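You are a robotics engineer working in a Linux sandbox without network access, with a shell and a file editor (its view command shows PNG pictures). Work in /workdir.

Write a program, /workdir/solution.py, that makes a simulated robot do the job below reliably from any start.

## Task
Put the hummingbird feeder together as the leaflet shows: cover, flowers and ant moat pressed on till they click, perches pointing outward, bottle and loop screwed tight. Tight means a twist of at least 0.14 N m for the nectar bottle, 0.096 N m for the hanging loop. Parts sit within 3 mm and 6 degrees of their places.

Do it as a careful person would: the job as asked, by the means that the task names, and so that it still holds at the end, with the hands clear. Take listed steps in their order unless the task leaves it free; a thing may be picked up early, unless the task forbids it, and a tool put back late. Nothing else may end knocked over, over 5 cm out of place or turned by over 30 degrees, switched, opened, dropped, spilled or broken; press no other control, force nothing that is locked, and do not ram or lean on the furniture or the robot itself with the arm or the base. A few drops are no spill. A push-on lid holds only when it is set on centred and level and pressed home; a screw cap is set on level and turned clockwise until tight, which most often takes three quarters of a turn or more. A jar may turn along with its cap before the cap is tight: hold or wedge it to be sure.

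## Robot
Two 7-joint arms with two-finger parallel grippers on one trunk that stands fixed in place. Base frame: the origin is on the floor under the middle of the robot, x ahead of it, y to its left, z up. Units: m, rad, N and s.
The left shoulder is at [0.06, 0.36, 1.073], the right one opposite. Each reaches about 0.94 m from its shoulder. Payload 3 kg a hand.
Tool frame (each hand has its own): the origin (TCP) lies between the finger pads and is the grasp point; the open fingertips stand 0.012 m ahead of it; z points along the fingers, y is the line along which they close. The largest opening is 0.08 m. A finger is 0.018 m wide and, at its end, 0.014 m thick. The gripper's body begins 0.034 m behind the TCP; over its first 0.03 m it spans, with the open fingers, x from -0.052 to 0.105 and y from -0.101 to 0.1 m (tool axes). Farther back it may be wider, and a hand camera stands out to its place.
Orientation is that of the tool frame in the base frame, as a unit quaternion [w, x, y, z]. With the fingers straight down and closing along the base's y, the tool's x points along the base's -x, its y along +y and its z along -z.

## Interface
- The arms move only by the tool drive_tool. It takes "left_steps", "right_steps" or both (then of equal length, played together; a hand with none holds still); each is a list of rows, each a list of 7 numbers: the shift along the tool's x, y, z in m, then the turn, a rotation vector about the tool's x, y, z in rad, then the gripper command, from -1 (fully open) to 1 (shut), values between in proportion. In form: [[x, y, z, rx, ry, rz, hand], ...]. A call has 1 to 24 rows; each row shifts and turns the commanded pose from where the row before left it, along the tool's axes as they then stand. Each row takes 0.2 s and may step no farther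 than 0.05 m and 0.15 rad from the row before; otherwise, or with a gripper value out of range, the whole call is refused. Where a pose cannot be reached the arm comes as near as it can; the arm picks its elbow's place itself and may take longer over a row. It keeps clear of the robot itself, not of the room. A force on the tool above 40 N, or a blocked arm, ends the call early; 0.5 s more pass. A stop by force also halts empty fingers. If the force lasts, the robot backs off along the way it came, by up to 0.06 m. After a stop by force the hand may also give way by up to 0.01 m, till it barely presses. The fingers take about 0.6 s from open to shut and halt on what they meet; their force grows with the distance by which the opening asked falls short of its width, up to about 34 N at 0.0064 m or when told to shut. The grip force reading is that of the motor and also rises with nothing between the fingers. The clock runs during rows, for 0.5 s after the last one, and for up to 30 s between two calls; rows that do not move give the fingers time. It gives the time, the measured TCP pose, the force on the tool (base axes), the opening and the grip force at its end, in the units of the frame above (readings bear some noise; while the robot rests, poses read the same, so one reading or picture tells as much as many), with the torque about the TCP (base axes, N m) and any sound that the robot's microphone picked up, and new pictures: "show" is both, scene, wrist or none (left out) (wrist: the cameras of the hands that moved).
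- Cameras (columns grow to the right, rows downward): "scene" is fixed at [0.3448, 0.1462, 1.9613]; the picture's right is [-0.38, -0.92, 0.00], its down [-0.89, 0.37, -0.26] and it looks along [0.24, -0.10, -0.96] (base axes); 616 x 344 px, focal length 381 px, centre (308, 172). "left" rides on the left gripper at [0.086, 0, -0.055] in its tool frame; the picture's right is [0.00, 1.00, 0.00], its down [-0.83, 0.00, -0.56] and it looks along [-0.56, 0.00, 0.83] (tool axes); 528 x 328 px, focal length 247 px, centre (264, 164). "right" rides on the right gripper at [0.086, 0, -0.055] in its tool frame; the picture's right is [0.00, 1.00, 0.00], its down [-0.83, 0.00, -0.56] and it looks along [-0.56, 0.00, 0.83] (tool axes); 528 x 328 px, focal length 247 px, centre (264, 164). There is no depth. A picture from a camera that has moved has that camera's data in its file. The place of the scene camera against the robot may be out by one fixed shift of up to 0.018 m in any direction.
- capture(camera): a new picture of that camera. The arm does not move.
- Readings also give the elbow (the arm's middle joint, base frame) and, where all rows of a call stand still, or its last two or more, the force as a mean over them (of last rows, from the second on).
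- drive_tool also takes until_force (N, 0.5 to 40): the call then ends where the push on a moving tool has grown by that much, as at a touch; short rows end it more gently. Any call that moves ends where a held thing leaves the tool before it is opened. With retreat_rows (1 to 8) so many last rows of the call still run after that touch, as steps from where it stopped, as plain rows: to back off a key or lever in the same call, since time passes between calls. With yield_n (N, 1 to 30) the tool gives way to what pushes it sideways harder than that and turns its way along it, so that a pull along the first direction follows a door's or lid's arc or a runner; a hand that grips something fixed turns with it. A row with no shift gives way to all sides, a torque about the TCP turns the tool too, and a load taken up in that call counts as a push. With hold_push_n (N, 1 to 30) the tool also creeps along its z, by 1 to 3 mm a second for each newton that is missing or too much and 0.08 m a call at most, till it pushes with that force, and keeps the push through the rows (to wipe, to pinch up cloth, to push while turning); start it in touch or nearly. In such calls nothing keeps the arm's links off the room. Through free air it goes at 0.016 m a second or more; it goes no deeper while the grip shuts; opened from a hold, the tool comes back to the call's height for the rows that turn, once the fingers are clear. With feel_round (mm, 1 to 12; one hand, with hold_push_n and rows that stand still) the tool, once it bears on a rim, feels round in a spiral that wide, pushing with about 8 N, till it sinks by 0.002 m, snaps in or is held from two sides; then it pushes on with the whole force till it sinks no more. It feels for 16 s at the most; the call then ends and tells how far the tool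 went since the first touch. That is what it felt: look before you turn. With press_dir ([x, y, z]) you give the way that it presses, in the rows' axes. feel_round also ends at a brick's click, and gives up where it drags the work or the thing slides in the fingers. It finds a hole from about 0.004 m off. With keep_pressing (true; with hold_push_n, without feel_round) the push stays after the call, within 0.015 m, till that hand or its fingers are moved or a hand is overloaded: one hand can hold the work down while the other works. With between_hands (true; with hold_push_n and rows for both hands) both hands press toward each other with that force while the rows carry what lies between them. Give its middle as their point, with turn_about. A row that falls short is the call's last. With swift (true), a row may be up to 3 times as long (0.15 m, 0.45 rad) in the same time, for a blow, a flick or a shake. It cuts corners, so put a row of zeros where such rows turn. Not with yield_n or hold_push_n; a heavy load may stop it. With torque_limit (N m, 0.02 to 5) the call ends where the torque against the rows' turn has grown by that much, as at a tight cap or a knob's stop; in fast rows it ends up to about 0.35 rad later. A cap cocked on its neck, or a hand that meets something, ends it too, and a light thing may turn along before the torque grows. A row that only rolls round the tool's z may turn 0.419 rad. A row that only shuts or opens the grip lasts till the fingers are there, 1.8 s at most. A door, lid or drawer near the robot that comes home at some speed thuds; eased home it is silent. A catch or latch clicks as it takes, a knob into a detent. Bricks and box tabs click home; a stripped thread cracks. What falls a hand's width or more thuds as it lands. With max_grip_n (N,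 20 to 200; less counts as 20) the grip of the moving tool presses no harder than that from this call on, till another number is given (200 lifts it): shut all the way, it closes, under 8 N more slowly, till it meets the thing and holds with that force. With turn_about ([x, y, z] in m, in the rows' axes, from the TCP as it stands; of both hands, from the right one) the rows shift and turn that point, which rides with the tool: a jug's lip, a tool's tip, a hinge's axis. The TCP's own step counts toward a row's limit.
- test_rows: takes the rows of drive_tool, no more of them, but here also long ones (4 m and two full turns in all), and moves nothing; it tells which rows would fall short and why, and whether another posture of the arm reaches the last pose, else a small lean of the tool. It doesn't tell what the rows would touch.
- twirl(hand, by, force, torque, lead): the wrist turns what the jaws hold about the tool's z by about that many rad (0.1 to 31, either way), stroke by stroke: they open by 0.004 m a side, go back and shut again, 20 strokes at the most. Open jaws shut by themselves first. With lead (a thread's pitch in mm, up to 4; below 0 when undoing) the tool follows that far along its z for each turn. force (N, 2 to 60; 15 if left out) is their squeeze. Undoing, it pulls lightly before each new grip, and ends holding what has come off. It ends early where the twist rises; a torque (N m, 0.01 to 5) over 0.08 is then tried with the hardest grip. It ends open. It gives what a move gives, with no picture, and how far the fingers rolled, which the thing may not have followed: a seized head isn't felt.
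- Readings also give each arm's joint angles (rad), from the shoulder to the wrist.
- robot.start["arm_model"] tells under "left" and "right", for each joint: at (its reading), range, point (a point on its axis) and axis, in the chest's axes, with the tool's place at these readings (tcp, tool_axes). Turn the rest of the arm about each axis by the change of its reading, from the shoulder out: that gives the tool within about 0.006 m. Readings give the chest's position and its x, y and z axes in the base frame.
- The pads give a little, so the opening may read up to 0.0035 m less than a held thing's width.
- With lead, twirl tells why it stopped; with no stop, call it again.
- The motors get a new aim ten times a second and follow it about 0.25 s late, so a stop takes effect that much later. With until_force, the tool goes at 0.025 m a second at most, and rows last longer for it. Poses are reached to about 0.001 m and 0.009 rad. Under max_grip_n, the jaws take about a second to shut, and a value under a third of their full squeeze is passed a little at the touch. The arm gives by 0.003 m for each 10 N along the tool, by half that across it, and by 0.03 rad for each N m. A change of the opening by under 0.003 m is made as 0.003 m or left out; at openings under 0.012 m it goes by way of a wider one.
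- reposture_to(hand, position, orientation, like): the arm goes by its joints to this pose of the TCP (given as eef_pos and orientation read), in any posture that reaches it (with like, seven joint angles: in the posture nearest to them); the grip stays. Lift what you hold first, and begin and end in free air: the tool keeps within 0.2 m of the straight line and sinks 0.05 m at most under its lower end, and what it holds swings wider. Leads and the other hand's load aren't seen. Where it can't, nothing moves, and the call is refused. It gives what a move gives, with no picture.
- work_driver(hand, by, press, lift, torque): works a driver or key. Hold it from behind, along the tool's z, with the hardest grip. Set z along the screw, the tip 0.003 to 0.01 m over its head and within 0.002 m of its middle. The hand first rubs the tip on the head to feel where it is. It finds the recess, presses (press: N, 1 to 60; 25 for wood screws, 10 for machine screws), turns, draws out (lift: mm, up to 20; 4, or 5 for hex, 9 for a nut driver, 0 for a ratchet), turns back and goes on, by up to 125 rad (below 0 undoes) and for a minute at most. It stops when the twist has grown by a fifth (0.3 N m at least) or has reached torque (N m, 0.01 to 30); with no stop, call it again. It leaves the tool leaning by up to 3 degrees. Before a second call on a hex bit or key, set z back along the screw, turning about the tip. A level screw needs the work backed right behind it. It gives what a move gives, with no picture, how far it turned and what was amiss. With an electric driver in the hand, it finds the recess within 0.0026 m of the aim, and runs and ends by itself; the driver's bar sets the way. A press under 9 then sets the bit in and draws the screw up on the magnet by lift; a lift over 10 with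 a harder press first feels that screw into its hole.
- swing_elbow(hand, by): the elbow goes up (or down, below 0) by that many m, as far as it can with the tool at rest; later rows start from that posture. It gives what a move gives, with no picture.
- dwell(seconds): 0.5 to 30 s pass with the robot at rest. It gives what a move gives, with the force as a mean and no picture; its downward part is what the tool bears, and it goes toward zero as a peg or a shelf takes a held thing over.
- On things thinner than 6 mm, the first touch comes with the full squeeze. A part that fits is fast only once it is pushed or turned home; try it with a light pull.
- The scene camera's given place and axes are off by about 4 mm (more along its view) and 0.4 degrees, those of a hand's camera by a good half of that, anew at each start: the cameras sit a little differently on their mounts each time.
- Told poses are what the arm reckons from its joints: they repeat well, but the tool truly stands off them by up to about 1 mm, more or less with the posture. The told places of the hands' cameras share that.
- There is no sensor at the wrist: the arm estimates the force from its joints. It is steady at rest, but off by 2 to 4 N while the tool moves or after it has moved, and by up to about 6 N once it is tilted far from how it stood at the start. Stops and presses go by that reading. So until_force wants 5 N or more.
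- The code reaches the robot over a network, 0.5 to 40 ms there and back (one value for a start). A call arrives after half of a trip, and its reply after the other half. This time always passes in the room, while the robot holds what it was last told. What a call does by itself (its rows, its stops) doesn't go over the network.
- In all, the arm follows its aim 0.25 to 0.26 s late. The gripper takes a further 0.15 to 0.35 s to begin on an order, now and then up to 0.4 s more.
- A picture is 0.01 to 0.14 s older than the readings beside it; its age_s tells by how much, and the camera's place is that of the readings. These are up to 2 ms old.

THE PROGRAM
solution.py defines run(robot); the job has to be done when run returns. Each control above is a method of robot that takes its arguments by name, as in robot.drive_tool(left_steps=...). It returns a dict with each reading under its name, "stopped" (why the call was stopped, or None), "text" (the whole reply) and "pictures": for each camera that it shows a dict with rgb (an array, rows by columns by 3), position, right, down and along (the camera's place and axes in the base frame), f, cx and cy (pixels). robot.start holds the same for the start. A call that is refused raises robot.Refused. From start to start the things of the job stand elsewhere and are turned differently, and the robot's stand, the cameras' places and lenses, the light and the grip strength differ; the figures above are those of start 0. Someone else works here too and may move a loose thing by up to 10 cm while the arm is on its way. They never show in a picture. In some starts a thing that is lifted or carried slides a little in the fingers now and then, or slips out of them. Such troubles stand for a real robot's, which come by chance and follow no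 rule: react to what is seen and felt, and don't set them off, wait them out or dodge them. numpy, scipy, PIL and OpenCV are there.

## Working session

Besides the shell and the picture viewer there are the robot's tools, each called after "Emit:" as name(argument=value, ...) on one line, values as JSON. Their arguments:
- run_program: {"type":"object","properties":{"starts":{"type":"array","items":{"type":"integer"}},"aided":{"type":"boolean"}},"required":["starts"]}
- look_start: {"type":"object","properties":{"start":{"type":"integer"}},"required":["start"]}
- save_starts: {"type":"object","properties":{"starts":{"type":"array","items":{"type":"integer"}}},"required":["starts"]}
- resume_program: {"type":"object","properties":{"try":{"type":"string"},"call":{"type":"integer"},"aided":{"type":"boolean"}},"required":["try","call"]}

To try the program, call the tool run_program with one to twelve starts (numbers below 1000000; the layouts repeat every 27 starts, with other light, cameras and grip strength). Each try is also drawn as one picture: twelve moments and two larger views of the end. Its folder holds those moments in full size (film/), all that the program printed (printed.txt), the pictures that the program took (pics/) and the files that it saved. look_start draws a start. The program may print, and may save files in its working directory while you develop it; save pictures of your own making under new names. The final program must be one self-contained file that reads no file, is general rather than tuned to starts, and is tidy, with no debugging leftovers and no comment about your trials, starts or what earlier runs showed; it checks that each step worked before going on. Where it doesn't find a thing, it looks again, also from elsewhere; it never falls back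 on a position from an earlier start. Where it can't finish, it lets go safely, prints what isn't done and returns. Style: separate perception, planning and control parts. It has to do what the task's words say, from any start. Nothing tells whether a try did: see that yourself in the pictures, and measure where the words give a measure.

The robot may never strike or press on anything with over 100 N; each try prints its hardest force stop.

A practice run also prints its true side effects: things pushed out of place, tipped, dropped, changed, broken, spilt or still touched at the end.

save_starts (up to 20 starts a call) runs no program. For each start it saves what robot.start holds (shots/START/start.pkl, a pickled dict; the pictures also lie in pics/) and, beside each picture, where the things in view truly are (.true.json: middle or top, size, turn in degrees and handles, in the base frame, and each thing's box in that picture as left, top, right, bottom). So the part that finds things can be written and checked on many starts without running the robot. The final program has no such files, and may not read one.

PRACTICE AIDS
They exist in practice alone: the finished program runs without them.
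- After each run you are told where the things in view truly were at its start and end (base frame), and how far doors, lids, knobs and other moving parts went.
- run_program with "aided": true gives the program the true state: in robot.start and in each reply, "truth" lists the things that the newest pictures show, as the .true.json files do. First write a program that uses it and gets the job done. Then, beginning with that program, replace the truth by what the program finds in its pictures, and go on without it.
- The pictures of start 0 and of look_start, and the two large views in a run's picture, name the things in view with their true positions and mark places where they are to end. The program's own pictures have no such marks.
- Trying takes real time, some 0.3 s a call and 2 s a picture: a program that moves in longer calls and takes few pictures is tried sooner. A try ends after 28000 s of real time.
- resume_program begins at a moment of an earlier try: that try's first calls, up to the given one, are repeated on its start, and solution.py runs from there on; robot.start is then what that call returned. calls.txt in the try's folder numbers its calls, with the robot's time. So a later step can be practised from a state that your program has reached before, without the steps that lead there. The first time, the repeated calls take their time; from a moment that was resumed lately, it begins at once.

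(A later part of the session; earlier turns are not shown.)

Emit:
run_program(starts=[0,1,2,4,5,8,10,14,15,16,17,18], aided=true)

```text
start 0: the program ran to its end; ended at 836 s after 524 calls; force stops 0; side effects: none; picture: runs/035_start0/film.png
truly, at the start (base frame, m): feeder base middle [0.675, -0.231, 0.898], turned -169.0 degrees; feeder perch middle [0.603, 0.113, 0.893], turned -64.0 degrees; feeder perch middle [0.714, 0.215, 0.893], turned -162.0 degrees; feeder perch middle [0.598, 0.333, 0.893], turned -11.0 degrees; feeder perch middle [0.608, 0.389, 0.893], turned 5.0 degrees; feeder cover middle [0.635, -0.03, 0.898], turned 94.0 degrees; feeder flower middle [0.821, -0.099, 0.892], turned 127.0 degrees; feeder flower middle [0.652, 0.221, 0.892], turned -151.0 degrees; feeder flower middle [0.71, 0.4, 0.892], turned 16.0 degrees; feeder flower middle [0.666, 0.309, 0.892], turned 73.0 degrees; nectar bottle middle [0.894, -0.263, 0.913], turned -78.0 degrees; ant moat middle [0.874, -0.394, 0.902], turned 114.0 degrees; hanging loop middle [0.717, -0.363, 0.893], turned -82.0 degrees; feeder leaflet middle [0.87, 0.21, 1.018], turned -90.0 degrees; gift tag drawer middle [0.708, -0.243, 0.754], slid to 0.0 (shut 0.0, open 0.28)
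truly, at the end (base frame, m): feeder base middle [0.659, -0.083, 0.898], turned -26.0 degrees; feeder perch middle [0.736, -0.12, 0.899], turned -25.0 degrees; feeder perch middle [0.696, -0.007, 0.899], turned 65.0 degrees; feeder perch middle [0.623, -0.16, 0.899], turned -115.0 degrees; feeder perch middle [0.583, -0.047, 0.899], turned 156.0 degrees; feeder cover middle [0.659, -0.083, 0.92], turned -115.0 degrees; feeder flower middle [0.617, -0.064, 0.923], turned -118.0 degrees; feeder flower middle [0.679, -0.041, 0.923], turned 100.0 degrees; feeder flower middle [0.702, -0.103, 0.923], turned 174.0 degrees; feeder flower middle [0.64, -0.125, 0.923], turned -47.0 degrees; nectar bottle middle [0.659, -0.083, 0.976], turned -85.0 degrees; ant moat middle [0.659, -0.083, 1.042], turned -164.0 degrees; hanging loop middle [0.659, -0.083, 1.071], turned 177.0 degrees
truly, parts that move: gift tag drawer slides from 0 (shut) to 280 (open) mm: 0 at the start, 0 to 0 on the way, 0 at the end; ribbon drawer slides from 0 (shut) to 280 (open) mm: 0 at the start, 0 to 0 on the way, 0 at the end; streamer drawer slides from 0 (shut) to 280 (open) mm: 0 at the start, 0 to 0 on the way, 0 at the end; balloon drawer slides from 0 (shut) to 280 (open) mm: 0 at the start, 0 to 0 on the way, 0 at the end
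[524] DONE setbacks 0 t1326

start 1: the program ran to its end; ended at 962 s after 617 calls; force stops 0; side effects: none; picture: runs/035_start1/film.png
truly, at the start (base frame, m): feeder base middle [0.696, -0.23, 0.898], turned -90.0 degrees; feeder perch middle [0.571, -0.241, 0.893], turned -18.0 degrees; feeder perch middle [0.65, 0.343, 0.893], turned 131.0 degrees; feeder perch middle [0.568, 0.109, 0.893], turned -112.0 degrees; feeder perch middle [0.628, 0.168, 0.893], turned 3.0 degrees; feeder cover middle [0.567, -0.02, 0.898], turned 53.0 degrees; feeder flower middle [0.693, 0.286, 0.892], turned -80.0 degrees; feeder flower middle [0.569, 0.166, 0.892], turned -71.0 degrees; feeder flower middle [0.529, 0.257, 0.892], turned 42.0 degrees; feeder flower middle [0.625, 0.239, 0.892], turned -175.0 degrees; nectar bottle middle [0.838, -0.381, 0.913], turned -109.0 degrees; ant moat middle [0.838, -0.238, 0.902], turned -53.0 degrees; hanging loop middle [0.684, -0.387, 0.893], turned -174.0 degrees; gift tag drawer middle [0.658, -0.293, 0.754], slid to 0.0 (shut 0.0, open 0.28); feeder leaflet middle [0.82, 0.16, 1.018], turned -90.0 degrees
truly, at the end (base frame, m): feeder base middle [0.61, -0.063, 0.898], turned -26.0 degrees; feeder perch middle [0.533, -0.026, 0.899], turned 157.0 degrees; feeder perch middle [0.686, -0.1, 0.899], turned -25.0 degrees; feeder perch middle [0.573, -0.139, 0.899], turned -115.0 degrees; feeder perch middle [0.647, 0.013, 0.899], turned 64.0 degrees; feeder cover middle [0.61, -0.063, 0.92], turned 154.0 degrees; feeder flower middle [0.589, -0.105, 0.923], turned 154.0 degrees; feeder flower middle [0.652, -0.083, 0.923], turned 85.0 degrees; feeder flower middle [0.63, -0.021, 0.923], turned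 11.0 degrees; feeder flower middle [0.568, -0.042, 0.923], turned -61.0 degrees; nectar bottle middle [0.61, -0.063, 0.976], turned -89.0 degrees; ant moat middle [0.61, -0.063, 1.042], turned 16.0 degrees; hanging loop middle [0.61, -0.063, 1.071], turned 179.0 degrees
truly, parts that move: gift tag drawer slides from 0 (shut) to 280 (open) mm: 0 at the start, 0 to 0 on the way, 0 at the end; ribbon drawer slides from 0 (shut) to 280 (open) mm: 0 at the start, 0 to 0 on the way, 0 at the end; streamer drawer slides from 0 (shut) to 280 (open) mm: 0 at the start, 0 to 0 on the way, 0 at the end; balloon drawer slides from 0 (shut) to 280 (open) mm: 0 at the start, 0 to 0 on the way, 0 at the end
Setback: the bottle is not where it was. Looking again.
[617] DONE setbacks 1 t1601

start 2: the program ran to its end; ended at 580 s after 354 calls; force stops 0; side effects: none; picture: runs/035_start2/film.png
truly, at the start (base frame, m): feeder base middle [0.678, -0.264, 0.898], turned 173.0 degrees; feeder perch middle [0.662, -0.122, 0.893], turned -172.0 degrees; feeder perch middle [0.59, 0.217, 0.893], turned -69.0 degrees; feeder perch middle [0.61, 0.391, 0.893], turned -110.0 degrees; feeder perch middle [0.675, 0.173, 0.893], turned -57.0 degrees; feeder cover middle [0.665, 0.025, 0.898], turned -64.0 degrees; feeder flower middle [0.723, 0.366, 0.892], turned 63.0 degrees; feeder flower middle [0.742, -0.099, 0.892], turned 135.0 degrees; feeder flower middle [0.718, 0.266, 0.892], turned 50.0 degrees; feeder flower middle [0.654, 0.317, 0.892], turned 1.0 degrees; nectar bottle middle [0.842, -0.334, 0.913], turned -104.0 degrees; ant moat middle [0.942, -0.218, 0.902], turned 96.0 degrees; hanging loop middle [0.809, -0.161, 0.893], turned -164.0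 degrees; feeder leaflet middle [0.873, 0.199, 1.018], turned -90.0 degrees; ribbon drawer middle [0.708, 0.203, 0.754], slid to 0.0 (shut 0.0, open 0.28); gift tag drawer middle [0.708, -0.243, 0.754], slid to 0.0 (shut 0.0, open 0.28)
truly, at the end (base frame, m): feeder base middle [0.678, -0.264, 0.898], turned 173.0 degrees; feeder perch middle [0.709, -0.253, 0.897], turned -97.0 degrees; feeder perch middle [0.59, 0.217, 0.893], turned -69.0 degrees; feeder perch middle [0.61, 0.391, 0.893], turned -110.0 degrees; feeder perch middle [0.675, 0.173, 0.893], turned -57.0 degrees; feeder cover middle [0.665, 0.025, 0.898], turned -64.0 degrees; feeder flower middle [0.723, 0.366, 0.892], turned 63.0 degrees; feeder flower middle [0.742, -0.099, 0.892], turned 135.0 degrees; feeder flower middle [0.718, 0.266, 0.892], turned 50.0 degrees; feeder flower middle [0.654, 0.317, 0.892], turned 1.0 degrees; nectar bottle middle [0.842, -0.334, 0.913], turned -104.0 degrees; ant moat middle [0.942, -0.218, 0.902], turned 96.0 degrees; hanging loop middle [0.809, -0.161, 0.893], turned -164.0 degrees
truly, parts that move: ribbon drawer slides from 0 (shut) to 280 (open) mm: 0 at the start, 0 to 0 on the way, 0 at the end; gift tag drawer slides from 0 (shut) to 280 (open) mm: 0 at the start, 0 to 0 on the way, 0 at the end; streamer drawer slides from 0 (shut) to 280 (open) mm: 0 at the start, 0 to 0 on the way, 0 at the end
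Setback: the right arm was stopped: stopped in row 9 (right hand): the held thing left the tool; the commanded pose is now the measured one. Looking again.
Setback: not in sight: perch. Looking again.
Setback: not in sight: perch. Looking again.
Setback: not in sight: perch. Looking again.
Setback: not in sight: perch. Looking again.
Setback: not in sight: perch. Looking again.
Setback: not in sight: perch. Looking again.
Setback: not in sight: perch. Looking again.
[351] GAVE UP not in sight: perch

start 4: the program ran to its end; ended at 937 s after 600 calls; force stops 0; side effects: none; picture: runs/035_start4/film.png
truly, at the start (base frame, m): feeder base middle [0.947, -0.182, 0.898], turned -153.0 degrees; feeder perch middle [0.762, 0.234, 0.893], turned -46.0 degrees; feeder perch middle [0.766, 0.423, 0.893], turned 102.0 degrees; feeder perch middle [0.748, 0.356, 0.893], turned -11.0 degrees; feeder perch middle [0.659, 0.435, 0.893], turned -70.0 degrees; feeder cover middle [0.715, 0.07, 0.898], turned -64.0 degrees; feeder flower middle [0.645, 0.195, 0.892], turned 130.0 degrees; feeder flower middle [0.702, 0.187, 0.892], turned -121.0 degrees; feeder flower middle [0.671, 0.275, 0.892], turned 170.0 degrees; feeder flower middle [0.657, 0.321, 0.892], turned 88.0 degrees; nectar bottle middle [0.837, -0.369, 0.913], turned 170.0 degrees; ant moat middle [0.707, -0.133, 0.902], turned -5.0 degrees; hanging loop middle [0.798, -0.116, 0.893], turned -90.0 degrees; feeder leaflet middle [0.92, 0.26, 1.018], turned -90.0 degrees
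truly, at the end (base frame, m): feeder base middle [0.721, 0.019, 0.898], turned 149.0 degrees; feeder perch middle [0.795, -0.023, 0.899], turned -29.0 degrees; feeder perch middle [0.764, 0.093, 0.899], turned 63.0 degrees; feeder perch middle [0.679, -0.054, 0.899], turned -120.0 degrees; feeder perch middle [0.648, 0.062, 0.899], turned 151.0 degrees; feeder cover middle [0.721, 0.019, 0.92], turned -120.0 degrees; feeder flower middle [0.698, -0.021, 0.923], turned 128.0 degrees; feeder flower middle [0.745, 0.06, 0.923], turned -85.0 degrees; feeder flower middle [0.681, 0.043, 0.923], turned 56.0 degrees; feeder flower middle [0.761, -0.004, 0.923], turned -12.0 degrees; nectar bottle middle [0.721, 0.019, 0.976], turned -109.0 degrees; ant moat middle [0.721, 0.019, 1.042], turned 43.0 degrees; hanging loop middle [0.721, 0.019, 1.071], turned 168.0 degrees
truly, parts that move: ribbon drawer slides from 0 (shut) to 280 (open) mm: 0 at the start, 0 to 0 on the way, 0 at the end; gift tag drawer slides from 0 (shut) to 280 (open) mm: 0 at the start, 0 to 0 on the way, 0 at the end; streamer drawer slides from 0 (shut) to 280 (open) mm: 0 at the start, 0 to 0 on the way, 0 at the end; balloon drawer slides from 0 (shut) to 280 (open) mm: 0 at the start, 0 to 0 on the way, 0 at the end
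Setback: the moat cannot be seated as it is held. Looking again.
[600] DONE setbacks 1 t1540

start 5: the program ran to its end; ended at 760 s after 435 calls; force stops 0; side effects: none; picture: runs/035_start5/film.png
truly, at the start (base frame, m): feeder base middle [0.765, -0.269, 0.898], turned -49.0 degrees; feeder perch middle [0.78, 0.061, 0.893], turned 7.0 degrees; feeder perch middle [0.659, 0.242, 0.893], turned -93.0 degrees; feeder perch middle [0.751, 0.211, 0.893], turned -78.0 degrees; feeder perch middle [0.757, 0.332, 0.893], turned 158.0 degrees; feeder cover middle [0.734, -0.064, 0.898], turned -101.0 degrees; feeder flower middle [0.696, 0.296, 0.892], turned -24.0 degrees; feeder flower middle [0.727, 0.043, 0.892], turned -104.0 degrees; feeder flower middle [0.674, 0.079, 0.892], turned -34.0 degrees; feeder flower middle [0.654, 0.164, 0.892], turned -88.0 degrees; nectar bottle middle [0.886, -0.458, 0.913], turned 153.0 degrees; ant moat middle [0.735, -0.457, 0.902], turned 40.0 degrees; hanging loop middle [0.941, -0.261, 0.893], turned -83.0 degrees
truly, at the end (base frame, m): feeder base middle [0.724, -0.211, 0.898], turned 87.0 degrees; feeder perch middle [0.731, -0.188, 0.895], turned 148.0 degrees; feeder perch middle [0.659, 0.242, 0.893], turned -93.0 degrees; feeder perch middle [0.751, 0.211, 0.893], turned -78.0 degrees; feeder perch middle [0.757, 0.332, 0.893], turned 158.0 degrees; feeder cover middle [0.708, -0.022, 0.898], turned -72.0 degrees; feeder flower middle [0.696, 0.296, 0.892], turned -24.0 degrees; feeder flower middle [0.748, 0.103, 0.892], turned -105.0 degrees; feeder flower middle [0.674, 0.079, 0.892], turned -34.0 degrees; feeder flower middle [0.654, 0.164, 0.892], turned -88.0 degrees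; nectar bottle middle [0.886, -0.458, 0.913], turned 153.0 degrees; ant moat middle [0.735, -0.457, 0.902], turned 40.0 degrees; hanging loop middle [0.941, -0.261, 0.893], turned -83.0 degrees
truly, parts that move: ribbon drawer slides from 0 (shut) to 280 (open) mm: 0 at the start, 0 to 0 on the way, 0 at the end; gift tag drawer slides from 0 (shut) to 280 (open) mm: 0 at the start, 0 to 0 on the way, 0 at the end; balloon drawer slides from 0 (shut) to 280 (open) mm: 0 at the start, 0 to 0 on the way, 0 at the end; streamer drawer slides from 0 (shut) to 280 (open) mm: 0 at the start, 0 to 0 on the way, 0 at the end
Setback: the fingers missed the flower. Looking again.
Setback: the right arm was stopped: stopped in row 6 (right hand): the held thing left the tool; the commanded pose is now the measured one. Looking again.
Setback: the right arm was stopped: stopped in row 15 (right hand): the held thing left the tool; the commanded pose is now the measured one. Looking again.
Setback: not in sight: perch. Looking again.
Setback: not in sight: perch. Looking again.
Setback: not in sight: perch. Looking again.
Setback: not in sight: perch. Looking again.
Setback: not in sight: perch. Looking again.
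Setback: not in sight: perch. Looking again.
Setback: not in sight: perch. Looking again.
[432] GAVE UP not in sight: perch

start 8: the program ran to its end; ended at 998 s after 628 calls; force stops 0; side effects: none; picture: runs/035_start8/film.png
truly, at the start (base frame, m): feeder base middle [0.729, -0.16, 0.898], turned -96.0 degrees; feeder perch middle [0.599, 0.153, 0.893], turned -79.0 degrees; feeder perch middle [0.589, 0.241, 0.893], turned -167.0 degrees; feeder perch middle [0.601, 0.33, 0.893], turned 84.0 degrees; feeder perch middle [0.567, 0.404, 0.893], turned -111.0 degrees; feeder cover middle [0.578, 0.02, 0.898], turned 81.0 degrees; feeder flower middle [0.543, 0.129, 0.892], turned 5.0 degrees; feeder flower middle [0.508, 0.18, 0.892], turned 60.0 degrees; feeder flower middle [0.496, 0.328, 0.892], turned -79.0 degrees; feeder flower middle [0.632, 0.395, 0.892], turned 84.0 degrees; nectar bottle middle [0.838, -0.412, 0.913], turned -124.0 degrees; ant moat middle [0.491, -0.105, 0.902], turned 154.0 degrees; hanging loop middle [0.538, -0.404, 0.893], turned 88.0 degrees; feeder leaflet middle [0.77, 0.21, 1.018], turned -90.0 degrees; gift tag drawer middle [0.608, -0.243, 0.754], slid to 0.0 (shut 0.0, open 0.28); ribbon drawer middle [0.608, 0.203, 0.754], slid to 0.0 (shut 0.0, open 0.28)
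truly, at the end (base frame, m): feeder base middle [0.599, -0.084, 0.898], turned 53.0 degrees; feeder perch middle [0.667, -0.135, 0.899], turned -36.0 degrees; feeder perch middle [0.649, -0.017, 0.899], turned 54.0 degrees; feeder perch middle [0.548, -0.153, 0.899], turned -126.0 degrees; feeder perch middle [0.531, -0.034, 0.899], turned 146.0 degrees; feeder cover middle [0.599, -0.084, 0.92], turned -126.0 degrees; feeder flower middle [0.572, -0.122, 0.923], turned -126.0 degrees; feeder flower middle [0.637, -0.112, 0.923], turned 162.0 degrees; feeder flower middle [0.561, -0.057, 0.923], turned -130.0 degrees; feeder flower middle [0.626, -0.047, 0.923], turned -58.0 degrees; nectar bottle middle [0.599, -0.084, 0.976], turned 48.0 degrees; ant moat middle [0.599, -0.084, 1.042], turned 113.0 degrees; feeder leaflet middle [0.77, 0.21, 1.018], turned -90.0 degrees
truly, parts that move: gift tag drawer slides from 0 (shut) to 280 (open) mm: 0 at the start, 0 to 0 on the way, 0 at the end; ribbon drawer slides from 0 (shut) to 280 (open) mm: 0 at the start, 0 to 0 on the way, 0 at the end; streamer drawer slides from 0 (shut) to 280 (open) mm: 0 at the start, 0 to 0 on the way, 0 at the end; balloon drawer slides from 0 (shut) to 280 (open) mm: 0 at the start, 0 to 0 on the way, 0 at the end
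Setback: something is in the way at the bottle. Looking again.
[628] DONE setbacks 1 t1651

start 10: the program ran to its end; ended at 531 s after 377 calls; force stops 0; side effects: none; picture: runs/035_start10/film.png
truly, at the start (base frame, m): feeder base middle [0.83, -0.27, 0.898], turned 141.0 degrees; feeder perch middle [0.858, -0.087, 0.893], turned -57.0 degrees; feeder perch middle [0.724, 0.197, 0.893], turned -54.0 degrees; feeder perch middle [0.771, -0.112, 0.893], turned -25.0 degrees; feeder perch middle [0.598, 0.129, 0.893], turned -106.0 degrees; feeder cover middle [0.625, -0.045, 0.898], turned 112.0 degrees; feeder flower middle [0.659, 0.175, 0.892], turned 180.0 degrees; feeder flower middle [0.71, 0.259, 0.892], turned -1.0 degrees; feeder flower middle [0.704, 0.317, 0.892], turned 162.0 degrees; feeder flower middle [0.714, 0.37, 0.892], turned -164.0 degrees; nectar bottle middle [0.642, -0.42, 0.913], turned -73.0 degrees; ant moat middle [0.851, -0.446, 0.902], turned 151.0 degrees; hanging loop middle [0.672, -0.213, 0.893], turned 174.0 degrees; feeder leaflet middle [0.868, 0.164, 1.018], turned -90.0 degrees; ribbon drawer middle [0.708, 0.153, 0.754], slid to 0.0 (shut 0.0, open 0.28)
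truly, at the end (base frame, m): feeder base middle [0.651, -0.092, 0.898], turned 176.0 degrees; feeder perch middle [0.858, -0.087, 0.893], turned -57.0 degrees; feeder perch middle [0.657, -0.008, 0.899], turned 86.0 degrees; feeder perch middle [0.735, -0.098, 0.899], turned -4.0 degrees; feeder perch middle [0.567, -0.086, 0.899], turned 176.0 degrees; feeder cover middle [0.754, -0.414, 0.898], turned 90.0 degrees; feeder flower middle [0.659, 0.175, 0.892], turned 180.0 degrees; feeder flower middle [0.71, 0.259, 0.892], turned -1.0 degrees; feeder flower middle [0.704, 0.317, 0.892], turned 162.0 degrees; feeder flower middle [0.714, 0.37, 0.892], turned -164.0 degrees; nectar bottle middle [0.642, -0.42, 0.913], turned -73.0 degrees; ant moat middle [0.851, -0.446, 0.902], turned 151.0 degrees; hanging loop middle [0.702, -0.243, 0.893], turned -33.0 degrees
truly, parts that move: ribbon drawer slides from 0 (shut) to 280 (open) mm: 0 at the start, 0 to 0 on the way, 0 at the end; gift tag drawer slides from 0 (shut) to 280 (open) mm: 0 at the start, 0 to 0 on the way, 0 at the end; streamer drawer slides from 0 (shut) to 280 (open) mm: 0 at the start, 0 to 0 on the way, 0 at the end; balloon drawer slides from 0 (shut) to 280 (open) mm: 0 at the start, 0 to 0 on the way, 0 at the end; napkin drawer slides from 0 (shut) to 280 (open) mm: 0 at the start, 0 to 0 on the way, 0 at the end
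Setback: the right arm was stopped: stopped in row 10 (right hand): the held thing left the tool; the commanded pose is now the measured one. Looking again.
Setback: no arm can get the perch to its place. Looking again.
Setback: no arm can get the perch to its place. Looking again.
Setback: no arm can get the perch to its place. Looking again.
Setback: no arm can get the perch to its place. Looking again.
Setback: no arm can get the perch to its place. Looking again.
Setback: no arm can get the perch to its place. Looking again.
Setback: no arm can get the perch to its place. Looking again.
Setback: no arm can get the perch to its place. Looking again.
[374] GAVE UP no arm can get the perch to its place

start 14: the program ran to its end; ended at 1158 s after 732 calls; force stops 0; side effects: none; picture: runs/035_start14/film.png
truly, at the start (base frame, m): feeder base middle [0.705, -0.183, 0.898], turned 1.0 degrees; feeder perch middle [0.63, 0.398, 0.893], turned 8.0 degrees; feeder perch middle [0.655, 0.155, 0.893], turned -80.0 degrees; feeder perch middle [0.61, 0.219, 0.893], turned 75.0 degrees; feeder perch middle [0.657, 0.292, 0.893], turned -127.0 degrees; feeder cover middle [0.58, 0.013, 0.898], turned 29.0 degrees; feeder flower middle [0.549, 0.159, 0.892], turned -107.0 degrees; feeder flower middle [0.597, 0.278, 0.892], turned -163.0 degrees; feeder flower middle [0.541, 0.278, 0.892], turned 5.0 degrees; feeder flower middle [0.56, 0.366, 0.892], turned 98.0 degrees; nectar bottle middle [0.855, -0.193, 0.913], turned -115.0 degrees; ant moat middle [0.709, -0.329, 0.902], turned -84.0 degrees; hanging loop middle [0.608, -0.372, 0.893], turned -169.0 degrees; gift tag drawer middle [0.658, -0.243, 0.754], slid to 0.0 (shut 0.0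, open 0.28); feeder leaflet middle [0.82, 0.21, 1.018], turned -90.0 degrees
truly, at the end (base frame, m): feeder base middle [0.616, -0.114, 0.898], turned 157.0 degrees; feeder perch middle [0.535, -0.08, 0.902], turned 157.0 degrees; feeder perch middle [0.694, -0.147, 0.899], turned -22.0 degrees; feeder perch middle [0.616, -0.009, 0.893], turned 78.0 degrees; feeder perch middle [0.582, -0.192, 0.899], turned -113.0 degrees; feeder cover middle [0.616, -0.114, 0.92], turned 159.0 degrees; feeder flower middle [0.599, -0.158, 0.923], turned 102.0 degrees; feeder flower middle [0.633, -0.071, 0.923], turned 104.0 degrees; feeder flower middle [0.572, -0.097, 0.923], turned 106.0 degrees; feeder flower middle [0.659, -0.131, 0.923], turned -116.0 degrees; nectar bottle middle [0.616, -0.114, 0.976], turned 124.0 degrees; ant moat middle [0.616, -0.114, 1.042], turned -61.0 degrees; hanging loop middle [0.709, 0.27, 0.893], turned 10.0 degrees
truly, parts that move: gift tag drawer slides from 0 (shut) to 280 (open) mm: 0 at the start, 0 to 0 on the way, 0 at the end; ribbon drawer slides from 0 (shut) to 280 (open) mm: 0 at the start, 0 to 0 on the way, 0 at the end; balloon drawer slides from 0 (shut) to 280 (open) mm: 0 at the start, 0 to 0 on the way, 0 at the end; streamer drawer slides from 0 (shut) to 280 (open) mm: 0 at the start, 0 to 0 on the way, 0 at the end
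Setback: the perch is not seen in its place. Looking again.
Setback: the bottle is not where it was. Looking again.
Setback: the feeder is not where it was. Looking again.
Setback: no arm can get the loop to its place. Looking again.
Setback: no arm can get the loop to its place. Looking again.
Setback: no arm can get the loop to its place. Looking again.
Setback: no arm can get the loop to its place. Looking again.
Setback: no arm can get the loop to its place. Looking again.
Setback: no arm can get the loop to its place. Looking again.
Setback: no arm can get the loop to its place. Looking again.
Setback: no arm can get the loop to its place. Looking again.
[729] GAVE UP no arm can get the loop to its place

start 15: the program ran to its end; ended at 1004 s after 613 calls; force stops 0; side effects: none; picture: runs/035_start15/film.png
truly, at the start (base frame, m): feeder base middle [0.797, -0.24, 0.898], turned -110.0 degrees; feeder perch middle [0.727, 0.035, 0.893], turned -159.0 degrees; feeder perch middle [0.685, 0.186, 0.893], turned 18.0 degrees; feeder perch middle [0.628, 0.247, 0.893], turned 171.0 degrees; feeder perch middle [0.669, 0.308, 0.893], turned 66.0 degrees; feeder cover middle [0.611, -0.027, 0.898], turned 84.0 degrees; feeder flower middle [0.646, 0.078, 0.892], turned -131.0 degrees; feeder flower middle [0.739, 0.153, 0.892], turned -96.0 degrees; feeder flower middle [0.594, 0.125, 0.892], turned 97.0 degrees; feeder flower middle [0.597, 0.333, 0.892], turned -46.0 degrees; nectar bottle middle [0.752, -0.439, 0.913], turned -74.0 degrees; ant moat middle [0.619, -0.352, 0.902], turned 37.0 degrees; hanging loop middle [0.611, -0.179, 0.893], turned 136.0 degrees; feeder leaflet middle [0.87, 0.16, 1.018], turned -90.0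 degrees
truly, at the end (base frame, m): feeder base middle [0.636, -0.018, 0.898], turned 52.0 degrees; feeder perch middle [0.585, -0.086, 0.899], turned -125.0 degrees; feeder perch middle [0.569, 0.033, 0.899], turned 143.0 degrees; feeder perch middle [0.688, 0.049, 0.899], turned 54.0 degrees; feeder perch middle [0.704, -0.069, 0.899], turned -33.0 degrees; feeder cover middle [0.636, -0.018, 0.92], turned -127.0 degrees; feeder flower middle [0.664, 0.019, 0.923], turned 19.0 degrees; feeder flower middle [0.599, 0.009, 0.923], turned 16.0 degrees; feeder flower middle [0.609, -0.056, 0.923], turned 164.0 degrees; feeder flower middle [0.674, -0.046, 0.923], turned 91.0 degrees; nectar bottle middle [0.636, -0.018, 0.976], turned -116.0 degrees
truly, parts that move: ribbon drawer slides from 0 (shut) to 280 (open) mm: 0 at the start, 0 to 0 on the way, 0 at the end; gift tag drawer slides from 0 (shut) to 280 (open) mm: 0 at the start, 0 to 0 on the way, 0 at the end; balloon drawer slides from 0 (shut) to 280 (open) mm: 0 at the start, 0 to 0 on the way, 0 at the end; streamer drawer slides from 0 (shut) to 280 (open) mm: 0 at the start, 0 to 0 on the way, 0 at the end
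[613] DONE setbacks 0 t1650

start 16: the program ran to its end; ended at 856 s after 555 calls; force stops 0; side effects: none; picture: runs/035_start16/film.png
truly, at the start (base frame, m): feeder base middle [0.746, -0.28, 0.898], turned -90.0 degrees; feeder perch middle [0.762, -0.159, 0.893], turned -59.0 degrees; feeder perch middle [0.733, 0.189, 0.893], turned 157.0 degrees; feeder perch middle [0.6, 0.175, 0.893], turned -90.0 degrees; feeder perch middle [0.708, 0.25, 0.893], turned 73.0 degrees; feeder cover middle [0.622, -0.061, 0.898], turned 25.0 degrees; feeder flower middle [0.649, 0.106, 0.892], turned -131.0 degrees; feeder flower middle [0.593, 0.085, 0.892], turned -104.0 degrees; feeder flower middle [0.604, 0.323, 0.892], turned 158.0 degrees; feeder flower middle [0.594, 0.258, 0.892], turned -157.0 degrees; nectar bottle middle [0.812, -0.483, 0.913], turned 86.0 degrees; ant moat middle [0.888, -0.337, 0.902], turned -75.0 degrees; hanging loop middle [0.596, -0.519, 0.893], turned -131.0 degrees; feeder leaflet middle [0.87, 0.11, 1.018], turned -90.0 degrees; gift tag drawer middle [0.708, -0.343, 0.754], slid to 0.0 (shut 0.0, open 0.28)
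truly, at the end (base frame, m): feeder base middle [0.671, -0.04, 0.898], turned 154.0 degrees; feeder perch middle [0.634, -0.117, 0.899], turned -116.0 degrees; feeder perch middle [0.707, 0.036, 0.899], turned 65.0 degrees; feeder perch middle [0.594, -0.004, 0.899], turned 156.0 degrees; feeder perch middle [0.747, -0.077, 0.899], turned -25.0 degrees; feeder cover middle [0.671, -0.04, 0.92], turned -25.0 degrees; feeder flower middle [0.651, -0.082, 0.923], turned -150.0 degrees; feeder flower middle [0.691, 0.002, 0.923], turned -80.0 degrees; feeder flower middle [0.629, -0.02, 0.923], turned 147.0 degrees; feeder flower middle [0.713, -0.06, 0.923], turned 137.0 degrees; nectar bottle middle [0.671, -0.04, 0.976], turned -100.0 degrees; ant moat middle [0.671, -0.04, 1.042], turned -1.0 degrees; hanging loop middle [0.671, -0.04, 1.071], turned 178.0 degrees
truly, parts that move: gift tag drawer slides from 0 (shut) to 280 (open) mm: 0 at the start, 0 to 0 on the way, 0 at the end; ribbon drawer slides from 0 (shut) to 280 (open) mm: 0 at the start, 0 to 0 on the way, 0 at the end; streamer drawer slides from 0 (shut) to 280 (open) mm: 0 at the start, 0 to 0 on the way, 0 at the end; balloon drawer slides from 0 (shut) to 280 (open) mm: 0 at the start, 0 to 0 on the way, 0 at the end
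[555] DONE setbacks 0 t1412

start 17: the program ran to its end; ended at 964 s after 651 calls; force stops 0; side effects: none; picture: runs/035_start17/film.png
truly, at the start (base frame, m): feeder base middle [0.735, -0.367, 0.898], turned -106.0 degrees; feeder perch middle [0.665, -0.206, 0.893], turned -94.0 degrees; feeder perch middle [0.712, 0.138, 0.893], turned -57.0 degrees; feeder perch middle [0.655, 0.259, 0.893], turned -6.0 degrees; feeder perch middle [0.65, 0.318, 0.893], turned -4.0 degrees; feeder cover middle [0.717, -0.072, 0.898], turned -65.0 degrees; feeder flower middle [0.649, 0.08, 0.892], turned -101.0 degrees; feeder flower middle [0.692, 0.202, 0.892], turned -62.0 degrees; feeder flower middle [0.759, 0.247, 0.892], turned 49.0 degrees; feeder flower middle [0.785, 0.052, 0.892], turned -43.0 degrees; nectar bottle middle [0.784, -0.552, 0.913], turned -100.0 degrees; ant moat middle [0.658, -0.53, 0.902], turned 111.0 degrees; hanging loop middle [0.939, -0.185, 0.893], turned 16.0 degrees
truly, at the end (base frame, m): feeder base middle [0.732, -0.381, 0.898], turned -91.0 degrees; feeder perch middle [0.648, -0.378, 0.899], turned 173.0 degrees; feeder perch middle [0.731, -0.466, 0.899], turned -84.0 degrees; feeder perch middle [0.734, -0.297, 0.899], turned 92.0 degrees; feeder perch middle [0.817, -0.382, 0.899], turned 5.0 degrees; feeder cover middle [0.732, -0.381, 0.92], turned -91.0 degrees; feeder flower middle [0.732, -0.428, 0.923], turned 159.0 degrees; feeder flower middle [0.692, 0.201, 0.892], turned -55.0 degrees; feeder flower middle [0.759, 0.247, 0.892], turned 49.0 degrees; feeder flower middle [0.779, -0.382, 0.923], turned -56.0 degrees; nectar bottle middle [0.784, -0.552, 0.913], turned -100.0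 degrees; ant moat middle [0.658, -0.53, 0.902], turned 111.0 degrees; hanging loop middle [0.939, -0.185, 0.893], turned 16.0 degrees
truly, parts that move: ribbon drawer slides from 0 (shut) to 280 (open) mm: 0 at the start, 0 to 0 on the way, 0 at the end; gift tag drawer slides from 0 (shut) to 280 (open) mm: 0 at the start, 0 to 0 on the way, 0 at the end; balloon drawer slides from 0 (shut) to 280 (open) mm: 0 at the start, 0 to 0 on the way, 0 at the end; streamer drawer slides from 0 (shut) to 280 (open) mm: 0 at the start, 0 to 0 on the way, 0 at the end
Setback: the right arm was stopped: stopped in row 5 (right hand): the held thing left the tool; the commanded pose is now the measured one. Looking again.
Setback: the perch is not where it was. Looking again.
Setback: the left arm falls short of its goal. Looking again.
Setback: the left arm falls short of its goal. Looking again.
Setback: the left arm falls short of its goal. Looking again.
Setback: the left arm falls short of its goal. Looking again.
Setback: the left arm falls short of its goal. Looking again.
Setback: the left arm falls short of its goal. Looking again.
Setback: the left arm falls short of its goal. Looking again.
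Setback: the left arm falls short of its goal. Looking again.
[644] GAVE UP the left arm falls short of its goal

start 18: the program ran to its end; ended at 1025 s after 659 calls; force stops 0; side effects: none; picture: runs/035_start18/film.png
truly, at the start (base frame, m): feeder base middle [0.704, -0.275, 0.898], turned 3.0 degrees; feeder perch middle [0.743, -0.099, 0.893], turned -105.0 degrees; feeder perch middle [0.597, 0.125, 0.893], turned -7.0 degrees; feeder perch middle [0.515, 0.095, 0.893], turned 107.0 degrees; feeder perch middle [0.597, 0.32, 0.893], turned -67.0 degrees; feeder cover middle [0.571, -0.025, 0.898], turned -70.0 degrees; feeder flower middle [0.574, -0.254, 0.892], turned 79.0 degrees; feeder flower middle [0.52, 0.166, 0.892], turned -92.0 degrees; feeder flower middle [0.513, 0.282, 0.892], turned -67.0 degrees; feeder flower middle [0.509, 0.35, 0.892], turned 169.0 degrees; nectar bottle middle [0.796, -0.445, 0.913], turned -56.0 degrees; ant moat middle [0.554, -0.388, 0.902], turned -96.0 degrees; hanging loop middle [0.641, -0.45, 0.893], turned 164.0 degrees; feeder leaflet middle [0.77, 0.16, 1.018], turned -90.0 degrees; ribbon drawer middle [0.608, 0.153, 0.754], slid to 0.0 (shut 0.0, open 0.28)
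truly, at the end (base frame, m): feeder base middle [0.577, -0.095, 0.898], turned 63.0 degrees; feeder perch middle [0.538, -0.17, 0.899], turned -116.0 degrees; feeder perch middle [0.501, -0.056, 0.899], turned 154.0 degrees; feeder perch middle [0.615, -0.019, 0.899], turned 64.0 degrees; feeder perch middle [0.652, -0.133, 0.899], turned -27.0 degrees; feeder cover middle [0.577, -0.095, 0.92], turned 65.0 degrees; feeder flower middle [0.619, -0.114, 0.923], turned -135.0 degrees; feeder flower middle [0.535, -0.075, 0.923], turned 10.0 degrees; feeder flower middle [0.597, -0.053, 0.923], turned -64.0 degrees; feeder flower middle [0.557, -0.137, 0.923], turned -132.0 degrees; nectar bottle middle [0.577, -0.095, 0.976], turned -102.0 degrees; ant moat middle [0.577, -0.095, 1.042], turned -21.0 degrees; hanging loop middle [0.577, -0.095, 1.071], turned 178.0 degrees
truly, parts that move: ribbon drawer slides from 0 (shut) to 280 (open) mm: 0 at the start, 0 to 0 on the way, 0 at the end; gift tag drawer slides from 0 (shut) to 280 (open) mm: 0 at the start, 0 to 0 on the way, 0 at the end; streamer drawer slides from 0 (shut) to 280 (open) mm: 0 at the start, 0 to 0 on the way, 0 at the end; balloon drawer slides from 0 (shut) to 280 (open) mm: 0 at the start, 0 to 0 on the way, 0 at the end
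Setback: the right arm was stopped: stopped in row 1 (right hand): the held thing left the tool; the commanded pose is now the measured one. Looking again.
Setback: the right arm was stopped: stopped in row 1 (right hand): the held thing left the tool; the commanded pose is now the measured one. Looking again.
Setback: the loop is not seen in its place. Looking again.
[659] DONE setbacks 3 t1662
```

```bash
cd /workdir/dev; wc -l src/*.py; cat src/00_geometry.py src/10_parts.py
```

```text
  118 src/00_geometry.py
  160 src/10_parts.py
  710 src/20_perception.py
  478 src/30_planning.py
  122 src/40_control.py
  305 src/50_job.py
 1893 total
"""Puts the hummingbird feeder together in the order of its leaflet.

Perception  finds the top, the leaflet and the parts in the hand cameras' pictures.
Planning    chooses grasps, places and ways that the arms reach and that touch nothing else.
Control     moves the arms, picks, presses and screws, and checks every step.

Lengths are in metres and angles in degrees. A pose is a 4 x 4 matrix.
"""
import contextlib
import itertools
import math
from collections import Counter, namedtuple
from functools import cache, cached_property

import cv2
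import numpy as np
from scipy.spatial import KDTree
from scipy.spatial.transform import Rotation

# ======================================================================================
# Geometry
# ======================================================================================

X, Y, Z = np.eye(3)


def frame(position=(0, 0, 0), axes=np.eye(3)):
    pose = np.eye(4)
    pose[:3, :3], pose[:3, 3] = axes, position
    return pose


def rotation(vector):
    """The rotation matrix of a rotation vector given in rad."""
    return cv2.Rodrigues(np.asarray(vector, float))[0]


def rotation_vector(axes):
    return Rotation.from_matrix(axes).as_rotvec()


def turn(axis, angle):
    return frame(axes=rotation(axis * math.radians(angle)))


def inverse(pose):
    return np.linalg.inv(pose)


def moved(pose, points):
    return points @ pose[:3, :3].T + pose[:3, 3]


def shifted(pose, shift):
    return frame(shift) @ pose


def raised(pose, height):
    return shifted(pose, height * Z)


def turned(pose, angle, centre=None):
    """The pose turned about the vertical through a centre, by default its own origin."""
    centre = pose[:3, 3] if centre is None else centre
    return frame(centre) @ turn(Z, angle) @ frame(-centre) @ pose


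def azimuth(vector):
    return math.degrees(math.atan2(vector[1], vector[0]))


def polar(radius, angle):
    return radius * np.array([math.cos(math.radians(angle)), math.sin(math.radians(angle)), 0])


def wrapped(angle, period=360):
    return (angle + period / 2) % period - period / 2


def unit(vector):
    return vector / max(np.linalg.norm(vector), 1e-12)


def angle_between(a, b):
    return math.degrees(math.acos(np.clip(unit(a) @ unit(b), -1, 1)))


def apart(a, b):
    """The horizontal distance between two points."""
    return math.hypot(a[0] - b[0], a[1] - b[1])


def within(pose, other, distance, angle):
    change = inverse(pose) @ other
    return np.linalg.norm(change[:3, 3]) < distance and np.linalg.norm(rotation_vector(change[:3, :3])) < math.radians(angle)


def box(xs, ys, zs):
    return np.array(list(itertools.product(xs, ys, zs)), float)


def lathe(profile, sides=48):
    """Points on the rings (radius, height) of a body of revolution."""
    a = np.arange(sides) * 2 * np.pi / sides
    return np.vstack([np.c_[r * np.cos(a), r * np.sin(a), np.full(sides, z)] for r, z in profile])


def capsule(a, b, radius):
    k = np.arange(48) + 0.5
    z = 1 - k / 24
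    ball = radius * np.c_[np.sqrt(1 - z * z) * np.cos(2.4 * k), np.sqrt(1 - z * z) * np.sin(2.4 * k), z]
    return np.vstack([ball + a, ball + b])


def around(points, count):
    return [moved(turn(Z, 360 * k / count), points) for k in range(count)]


# ======================================================================================
# The parts of the kit and the gripper
# ======================================================================================

# A convex piece. Only the outlines of sharp pieces are used to measure a pose.
Solid = namedtuple("Solid", "points colour sharp", defaults=[True])

TAB_RADIUS = 0.0738     # of the square pegs on the base's four tabs
PEG_RADIUS = 0.046      # of the four round pegs on the cover
PEG = lathe([(0.0035, 0.010), (0.0035, 0.017)], 24) + PEG_RADIUS * X
RING_HEIGHT = 0.0252    # of the middle of the loop's ring over the mouth of its nut
RING = [RING_HEIGHT * Z + 0.0115 * np.array([math.cos(a), 0, math.sin(a)]) for a in np.arange(17) * np.pi / 8]


class Kind:
    """A kind of part. Its origin is the middle of its underside as it sits in the feeder."""

    def __init__(self, name, count, colour, symmetry, solids, rest=np.eye(4)):
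        self.name, self.count, self.colour, self.solids = name, count, colour, solids
        self.symmetry = symmetry    # the turn after which it looks the same as it lies; 0 if round
        self.rest = rest            # its pose as it lies, from the point of the top under its middle
        self.points = np.vstack([solid.points for solid in solids])
        self.radius = np.linalg.norm(moved(rest, self.points)[:, :2], axis=1).max()
        self.proper, self.variants = self, [self]

    def fallen(self, symmetry, rest):
        """The same kind of part as it may come to lie after a fall."""
        variant = Kind(self.name, 0, self.colour, symmetry, self.solids, rest)
        variant.proper, variant.variants = self, self.variants
        self.variants.append(variant)
        return variant

    @cached_property
    def cloud(self):
        """Points a few millimetres apart that fill the part."""
        random = np.random.default_rng(0)
        mixed = [self.points]
        for solid in self.solids:
            a, b = solid.points[random.integers(len(solid.points), size=(2, 3000))]
            mixed.append(a + (b - a) * random.random((3000, 1)))
        mixed = np.vstack(mixed)
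        step = 0.003 if self.radius < 0.035 else 0.007
        return mixed[np.unique(np.round(mixed / step), axis=0, return_index=True)[1]]


BASE = Kind("base", 1, "red", 90, [
    Solid(lathe([(0.062, 0.025), (0.062, 0.0257)], 96), "red"),
    Solid(lathe([(0.056, 0.001), (0.0612, 0.010), (0.0615, 0.024)]), "red", False),
    *(Solid(tab, "red") for tab in around(box((0.05, 0.0812), (-0.0074, 0.0074), (0, 0.0059)), 4)),
    *(Solid(peg, "red") for peg in around(box((-0.0028, 0.0028), (-0.0028, 0.0028), (0.006, 0.0169))
                                          + TAB_RADIUS * X, 4))])
PERCH = Kind("perch", 4, "black", 360, [
    Solid(box((-0.0067, 0.0067), (-0.0068, 0.0068), (0.0002, 0.0166)), "black"),
    Solid(box((0, 0.0265), (-0.0021, 0.0021), (0.0004, 0.0045)), "black"),
    Solid(capsule((0.0265, -0.0155, 0.0025), (0.0265, 0.0155, 0.0025), 0.0025), "black")])
COVER = Kind("cover", 1, "red", 0, [
    Solid(lathe([(0.0628, 0.007), (0.0628, 0.008)], 96), "red"),
    Solid(lathe([(0.058, 0.001), (0.061, 0.010)]), "red", False),
    Solid(lathe([(0.0245, 0.010), (0.0245, 0.027)]), "red", False),
    *(Solid(peg, "red", False) for peg in around(PEG, 4))])
FLOWER = Kind("flower", 4, "yellow", 72, [
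    Solid(lathe([(0.0088, 0.0003), (0.0088, 0.0113)], 32), "yellow"),
    *(Solid(petal, "yellow") for petal in around(lathe([(0.006, 0.0123), (0.006, 0.0141)], 24) + 0.0076 * X, 5))])
BOTTLE = Kind("bottle", 1, "clear", 360, [
    Solid(lathe([(0.0212, 0), (0.0212, 0.0194)]), "clear"),
    Solid(lathe([(0.0212, 0.0194), (0.028, 0.0306), (0.028, 0.0932), (0.0209, 0.1059)]), "clear"),
    Solid(lathe([(0.0136, 0.1059), (0.0136, 0.1085)]), "red"),
    Solid(lathe([(0.0035, 0.1085), (0.0035, 0.118)], 24), "red")],
    rest=frame((-0.059, 0, 0.0277)) @ turn(Y, 90))
MOAT = Kind("moat", 1, "green", 0, [
    Solid(lathe([(0.0216, 0), (0.024, 0.0043), (0.0249, 0.011), (0.0258, 0.0234)], 64), "green"),
    Solid(lathe([(0.003, 0.026), (0.003, 0.035)], 16), "metal", False)])
LOOP = Kind("loop", 1, "black", 360, [
    Solid(lathe([(0.0098, 0), (0.0098, 0.0113)], 24), "black"),
    *(Solid(capsule(a, b, 0.0026), "black") for a, b in zip(RING, RING[1:]))],
    rest=frame((-0.018, 0, 0.0133)) @ turn(Y, 106) @ turn(Z, 90))
KINDS = (BASE, PERCH, COVER, FLOWER, BOTTLE, MOAT, LOOP)
TIPPED_FLOWER = FLOWER.fallen(360, frame((-0.0067, 0, 0.0083)) @ turn(Y, 73) @ turn(Z, 36))
UPTURNED_FLOWER = FLOWER.fallen(72, frame(0.0141 * Z) @ turn(X, 180))

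# How a part joins the one it sits on. Lead, entry and rest are its heights over its seat when it first meets that
# part, when it has surely found its way, and when it has slid on. From there it is left, or pressed till it
# clicks, or screwed by so many turns under a press.
Joint = namedtuple("Joint", "onto lead entry rest clicks turns press", defaults=[False, 0, 0])
JOINTS = {PERCH: Joint(BASE, 0.0116, 0.009, 0),
          COVER: Joint(BASE, 0.008, 0.005, 0.002, clicks=True),
          FLOWER: Joint(COVER, 0.0075, 0.0045, 0.0015, clicks=True),
          BOTTLE: Joint(COVER, 0.0172, 0.0126, 0.008, turns=2, press=22),
          MOAT: Joint(BOTTLE, 0.0105, 0.006, 0.0013, clicks=True),
          LOOP: Joint(MOAT, 0.0085, 0.0058, 0.003, turns=3, press=16)}


def seats(kind):
    """The poses that a part may take in the frame of the part it sits on."""
    if kind is PERCH:
        return [turn(Z, angle) @ frame((TAB_RADIUS, 0, 0.006)) for angle in range(0, 360, 90)]
    if kind is COVER:       # a little anticlockwise, as it gives way when the bottle is tightened
        return [frame(0.022 * Z) @ turn(Z, angle + 1.5) for angle in range(0, 360, 90)]
    if kind is FLOWER:
        return [frame(polar(PEG_RADIUS, angle) + 0.0095 * Z) @ turn(Z, petal)
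                for angle in range(0, 360, 90) for petal in range(0, 360, 72)]
    height = {BOTTLE: 0.010, MOAT: 0.1075, LOOP: 0.026}[kind]
    return [frame(height * Z) @ turn(Z, angle) for angle in range(0, 360, 15)]


class Part:
    def __init__(self, kind, pose):
        self.kind, self.pose = kind, pose

    @property
    def position(self):
        return self.pose[:3, 3]

    @property
    def middle(self):
        return moved(self.pose, self.kind.cloud.mean(axis=0))

    @property
    def footing(self):
        """For a part that lies on the top: the level frame under its middle."""
        return self.pose @ inverse(self.kind.rest)

    @property
    def spot(self):
        """For a part that lies on the top: the point under the middle of its bulk."""
        return np.append(self.middle[:2], self.footing[2, 3])

    def solids(self):
        return [solid._replace(points=moved(self.pose, solid.points)) for solid in self.kind.solids]


CAMERA = np.array([0.086, 0, -0.055])       # in the tool's frame
CAMERA_AIM = np.array([-0.562, 0, 0.827])
FULL_OPENING = 0.08


def finger_shapes(opening):
    """The fingers' pads and shanks as convex pieces in the tool's frame."""
    pad = box((-0.0095, 0.0095), (-0.0005, 0.0145), (-0.0065, 0.0125))
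    shank = np.vstack([box((-0.01, 0.01), (0.007, 0.016), (-0.004,)),
                       box((-0.011, 0.011), (0.011, 0.028), (-0.02, -0.04))])
    return [(piece + opening / 2 * Y) * (1, side, 1) for piece in (pad, shank) for side in (-1, 1)]


def gripper_boxes(opening):
    """The gripper as boxes [box, axis, low or high] in the tool's frame; the first two are the pads."""
    half = opening / 2
    fingers = [((-0.009, 0.009), sorted((side * (half + inner), side * (half + outer))), span)
               for inner, outer, span in ((0, 0.014, (-0.006, 0.012)), (0.008, 0.026, (-0.034, -0.008)))
               for side in (-1, 1)]
    return np.array(fingers + [
        ((-0.021, 0.021), (-0.101, 0.101), (-0.066, -0.034)),       # body
        ((-0.032, 0.032), (-0.101, 0.101), (-0.107, -0.066)),
        ((-0.052, -0.020), (-0.019, 0.019), (-0.078, -0.042)),      # box on its back
        ((0.073, 0.106), (-0.015, 0.015), (-0.078, -0.044)),        # camera
        ((0.030, 0.080), (-0.005, 0.005), (-0.097, -0.065)),        # camera's stalk
        ((-0.025, 0.025), (-0.090, 0.090), (-0.150, -0.107)),       # wrist
        ((-0.046, 0.046), (-0.046, 0.046), (-0.270, -0.107))])
```

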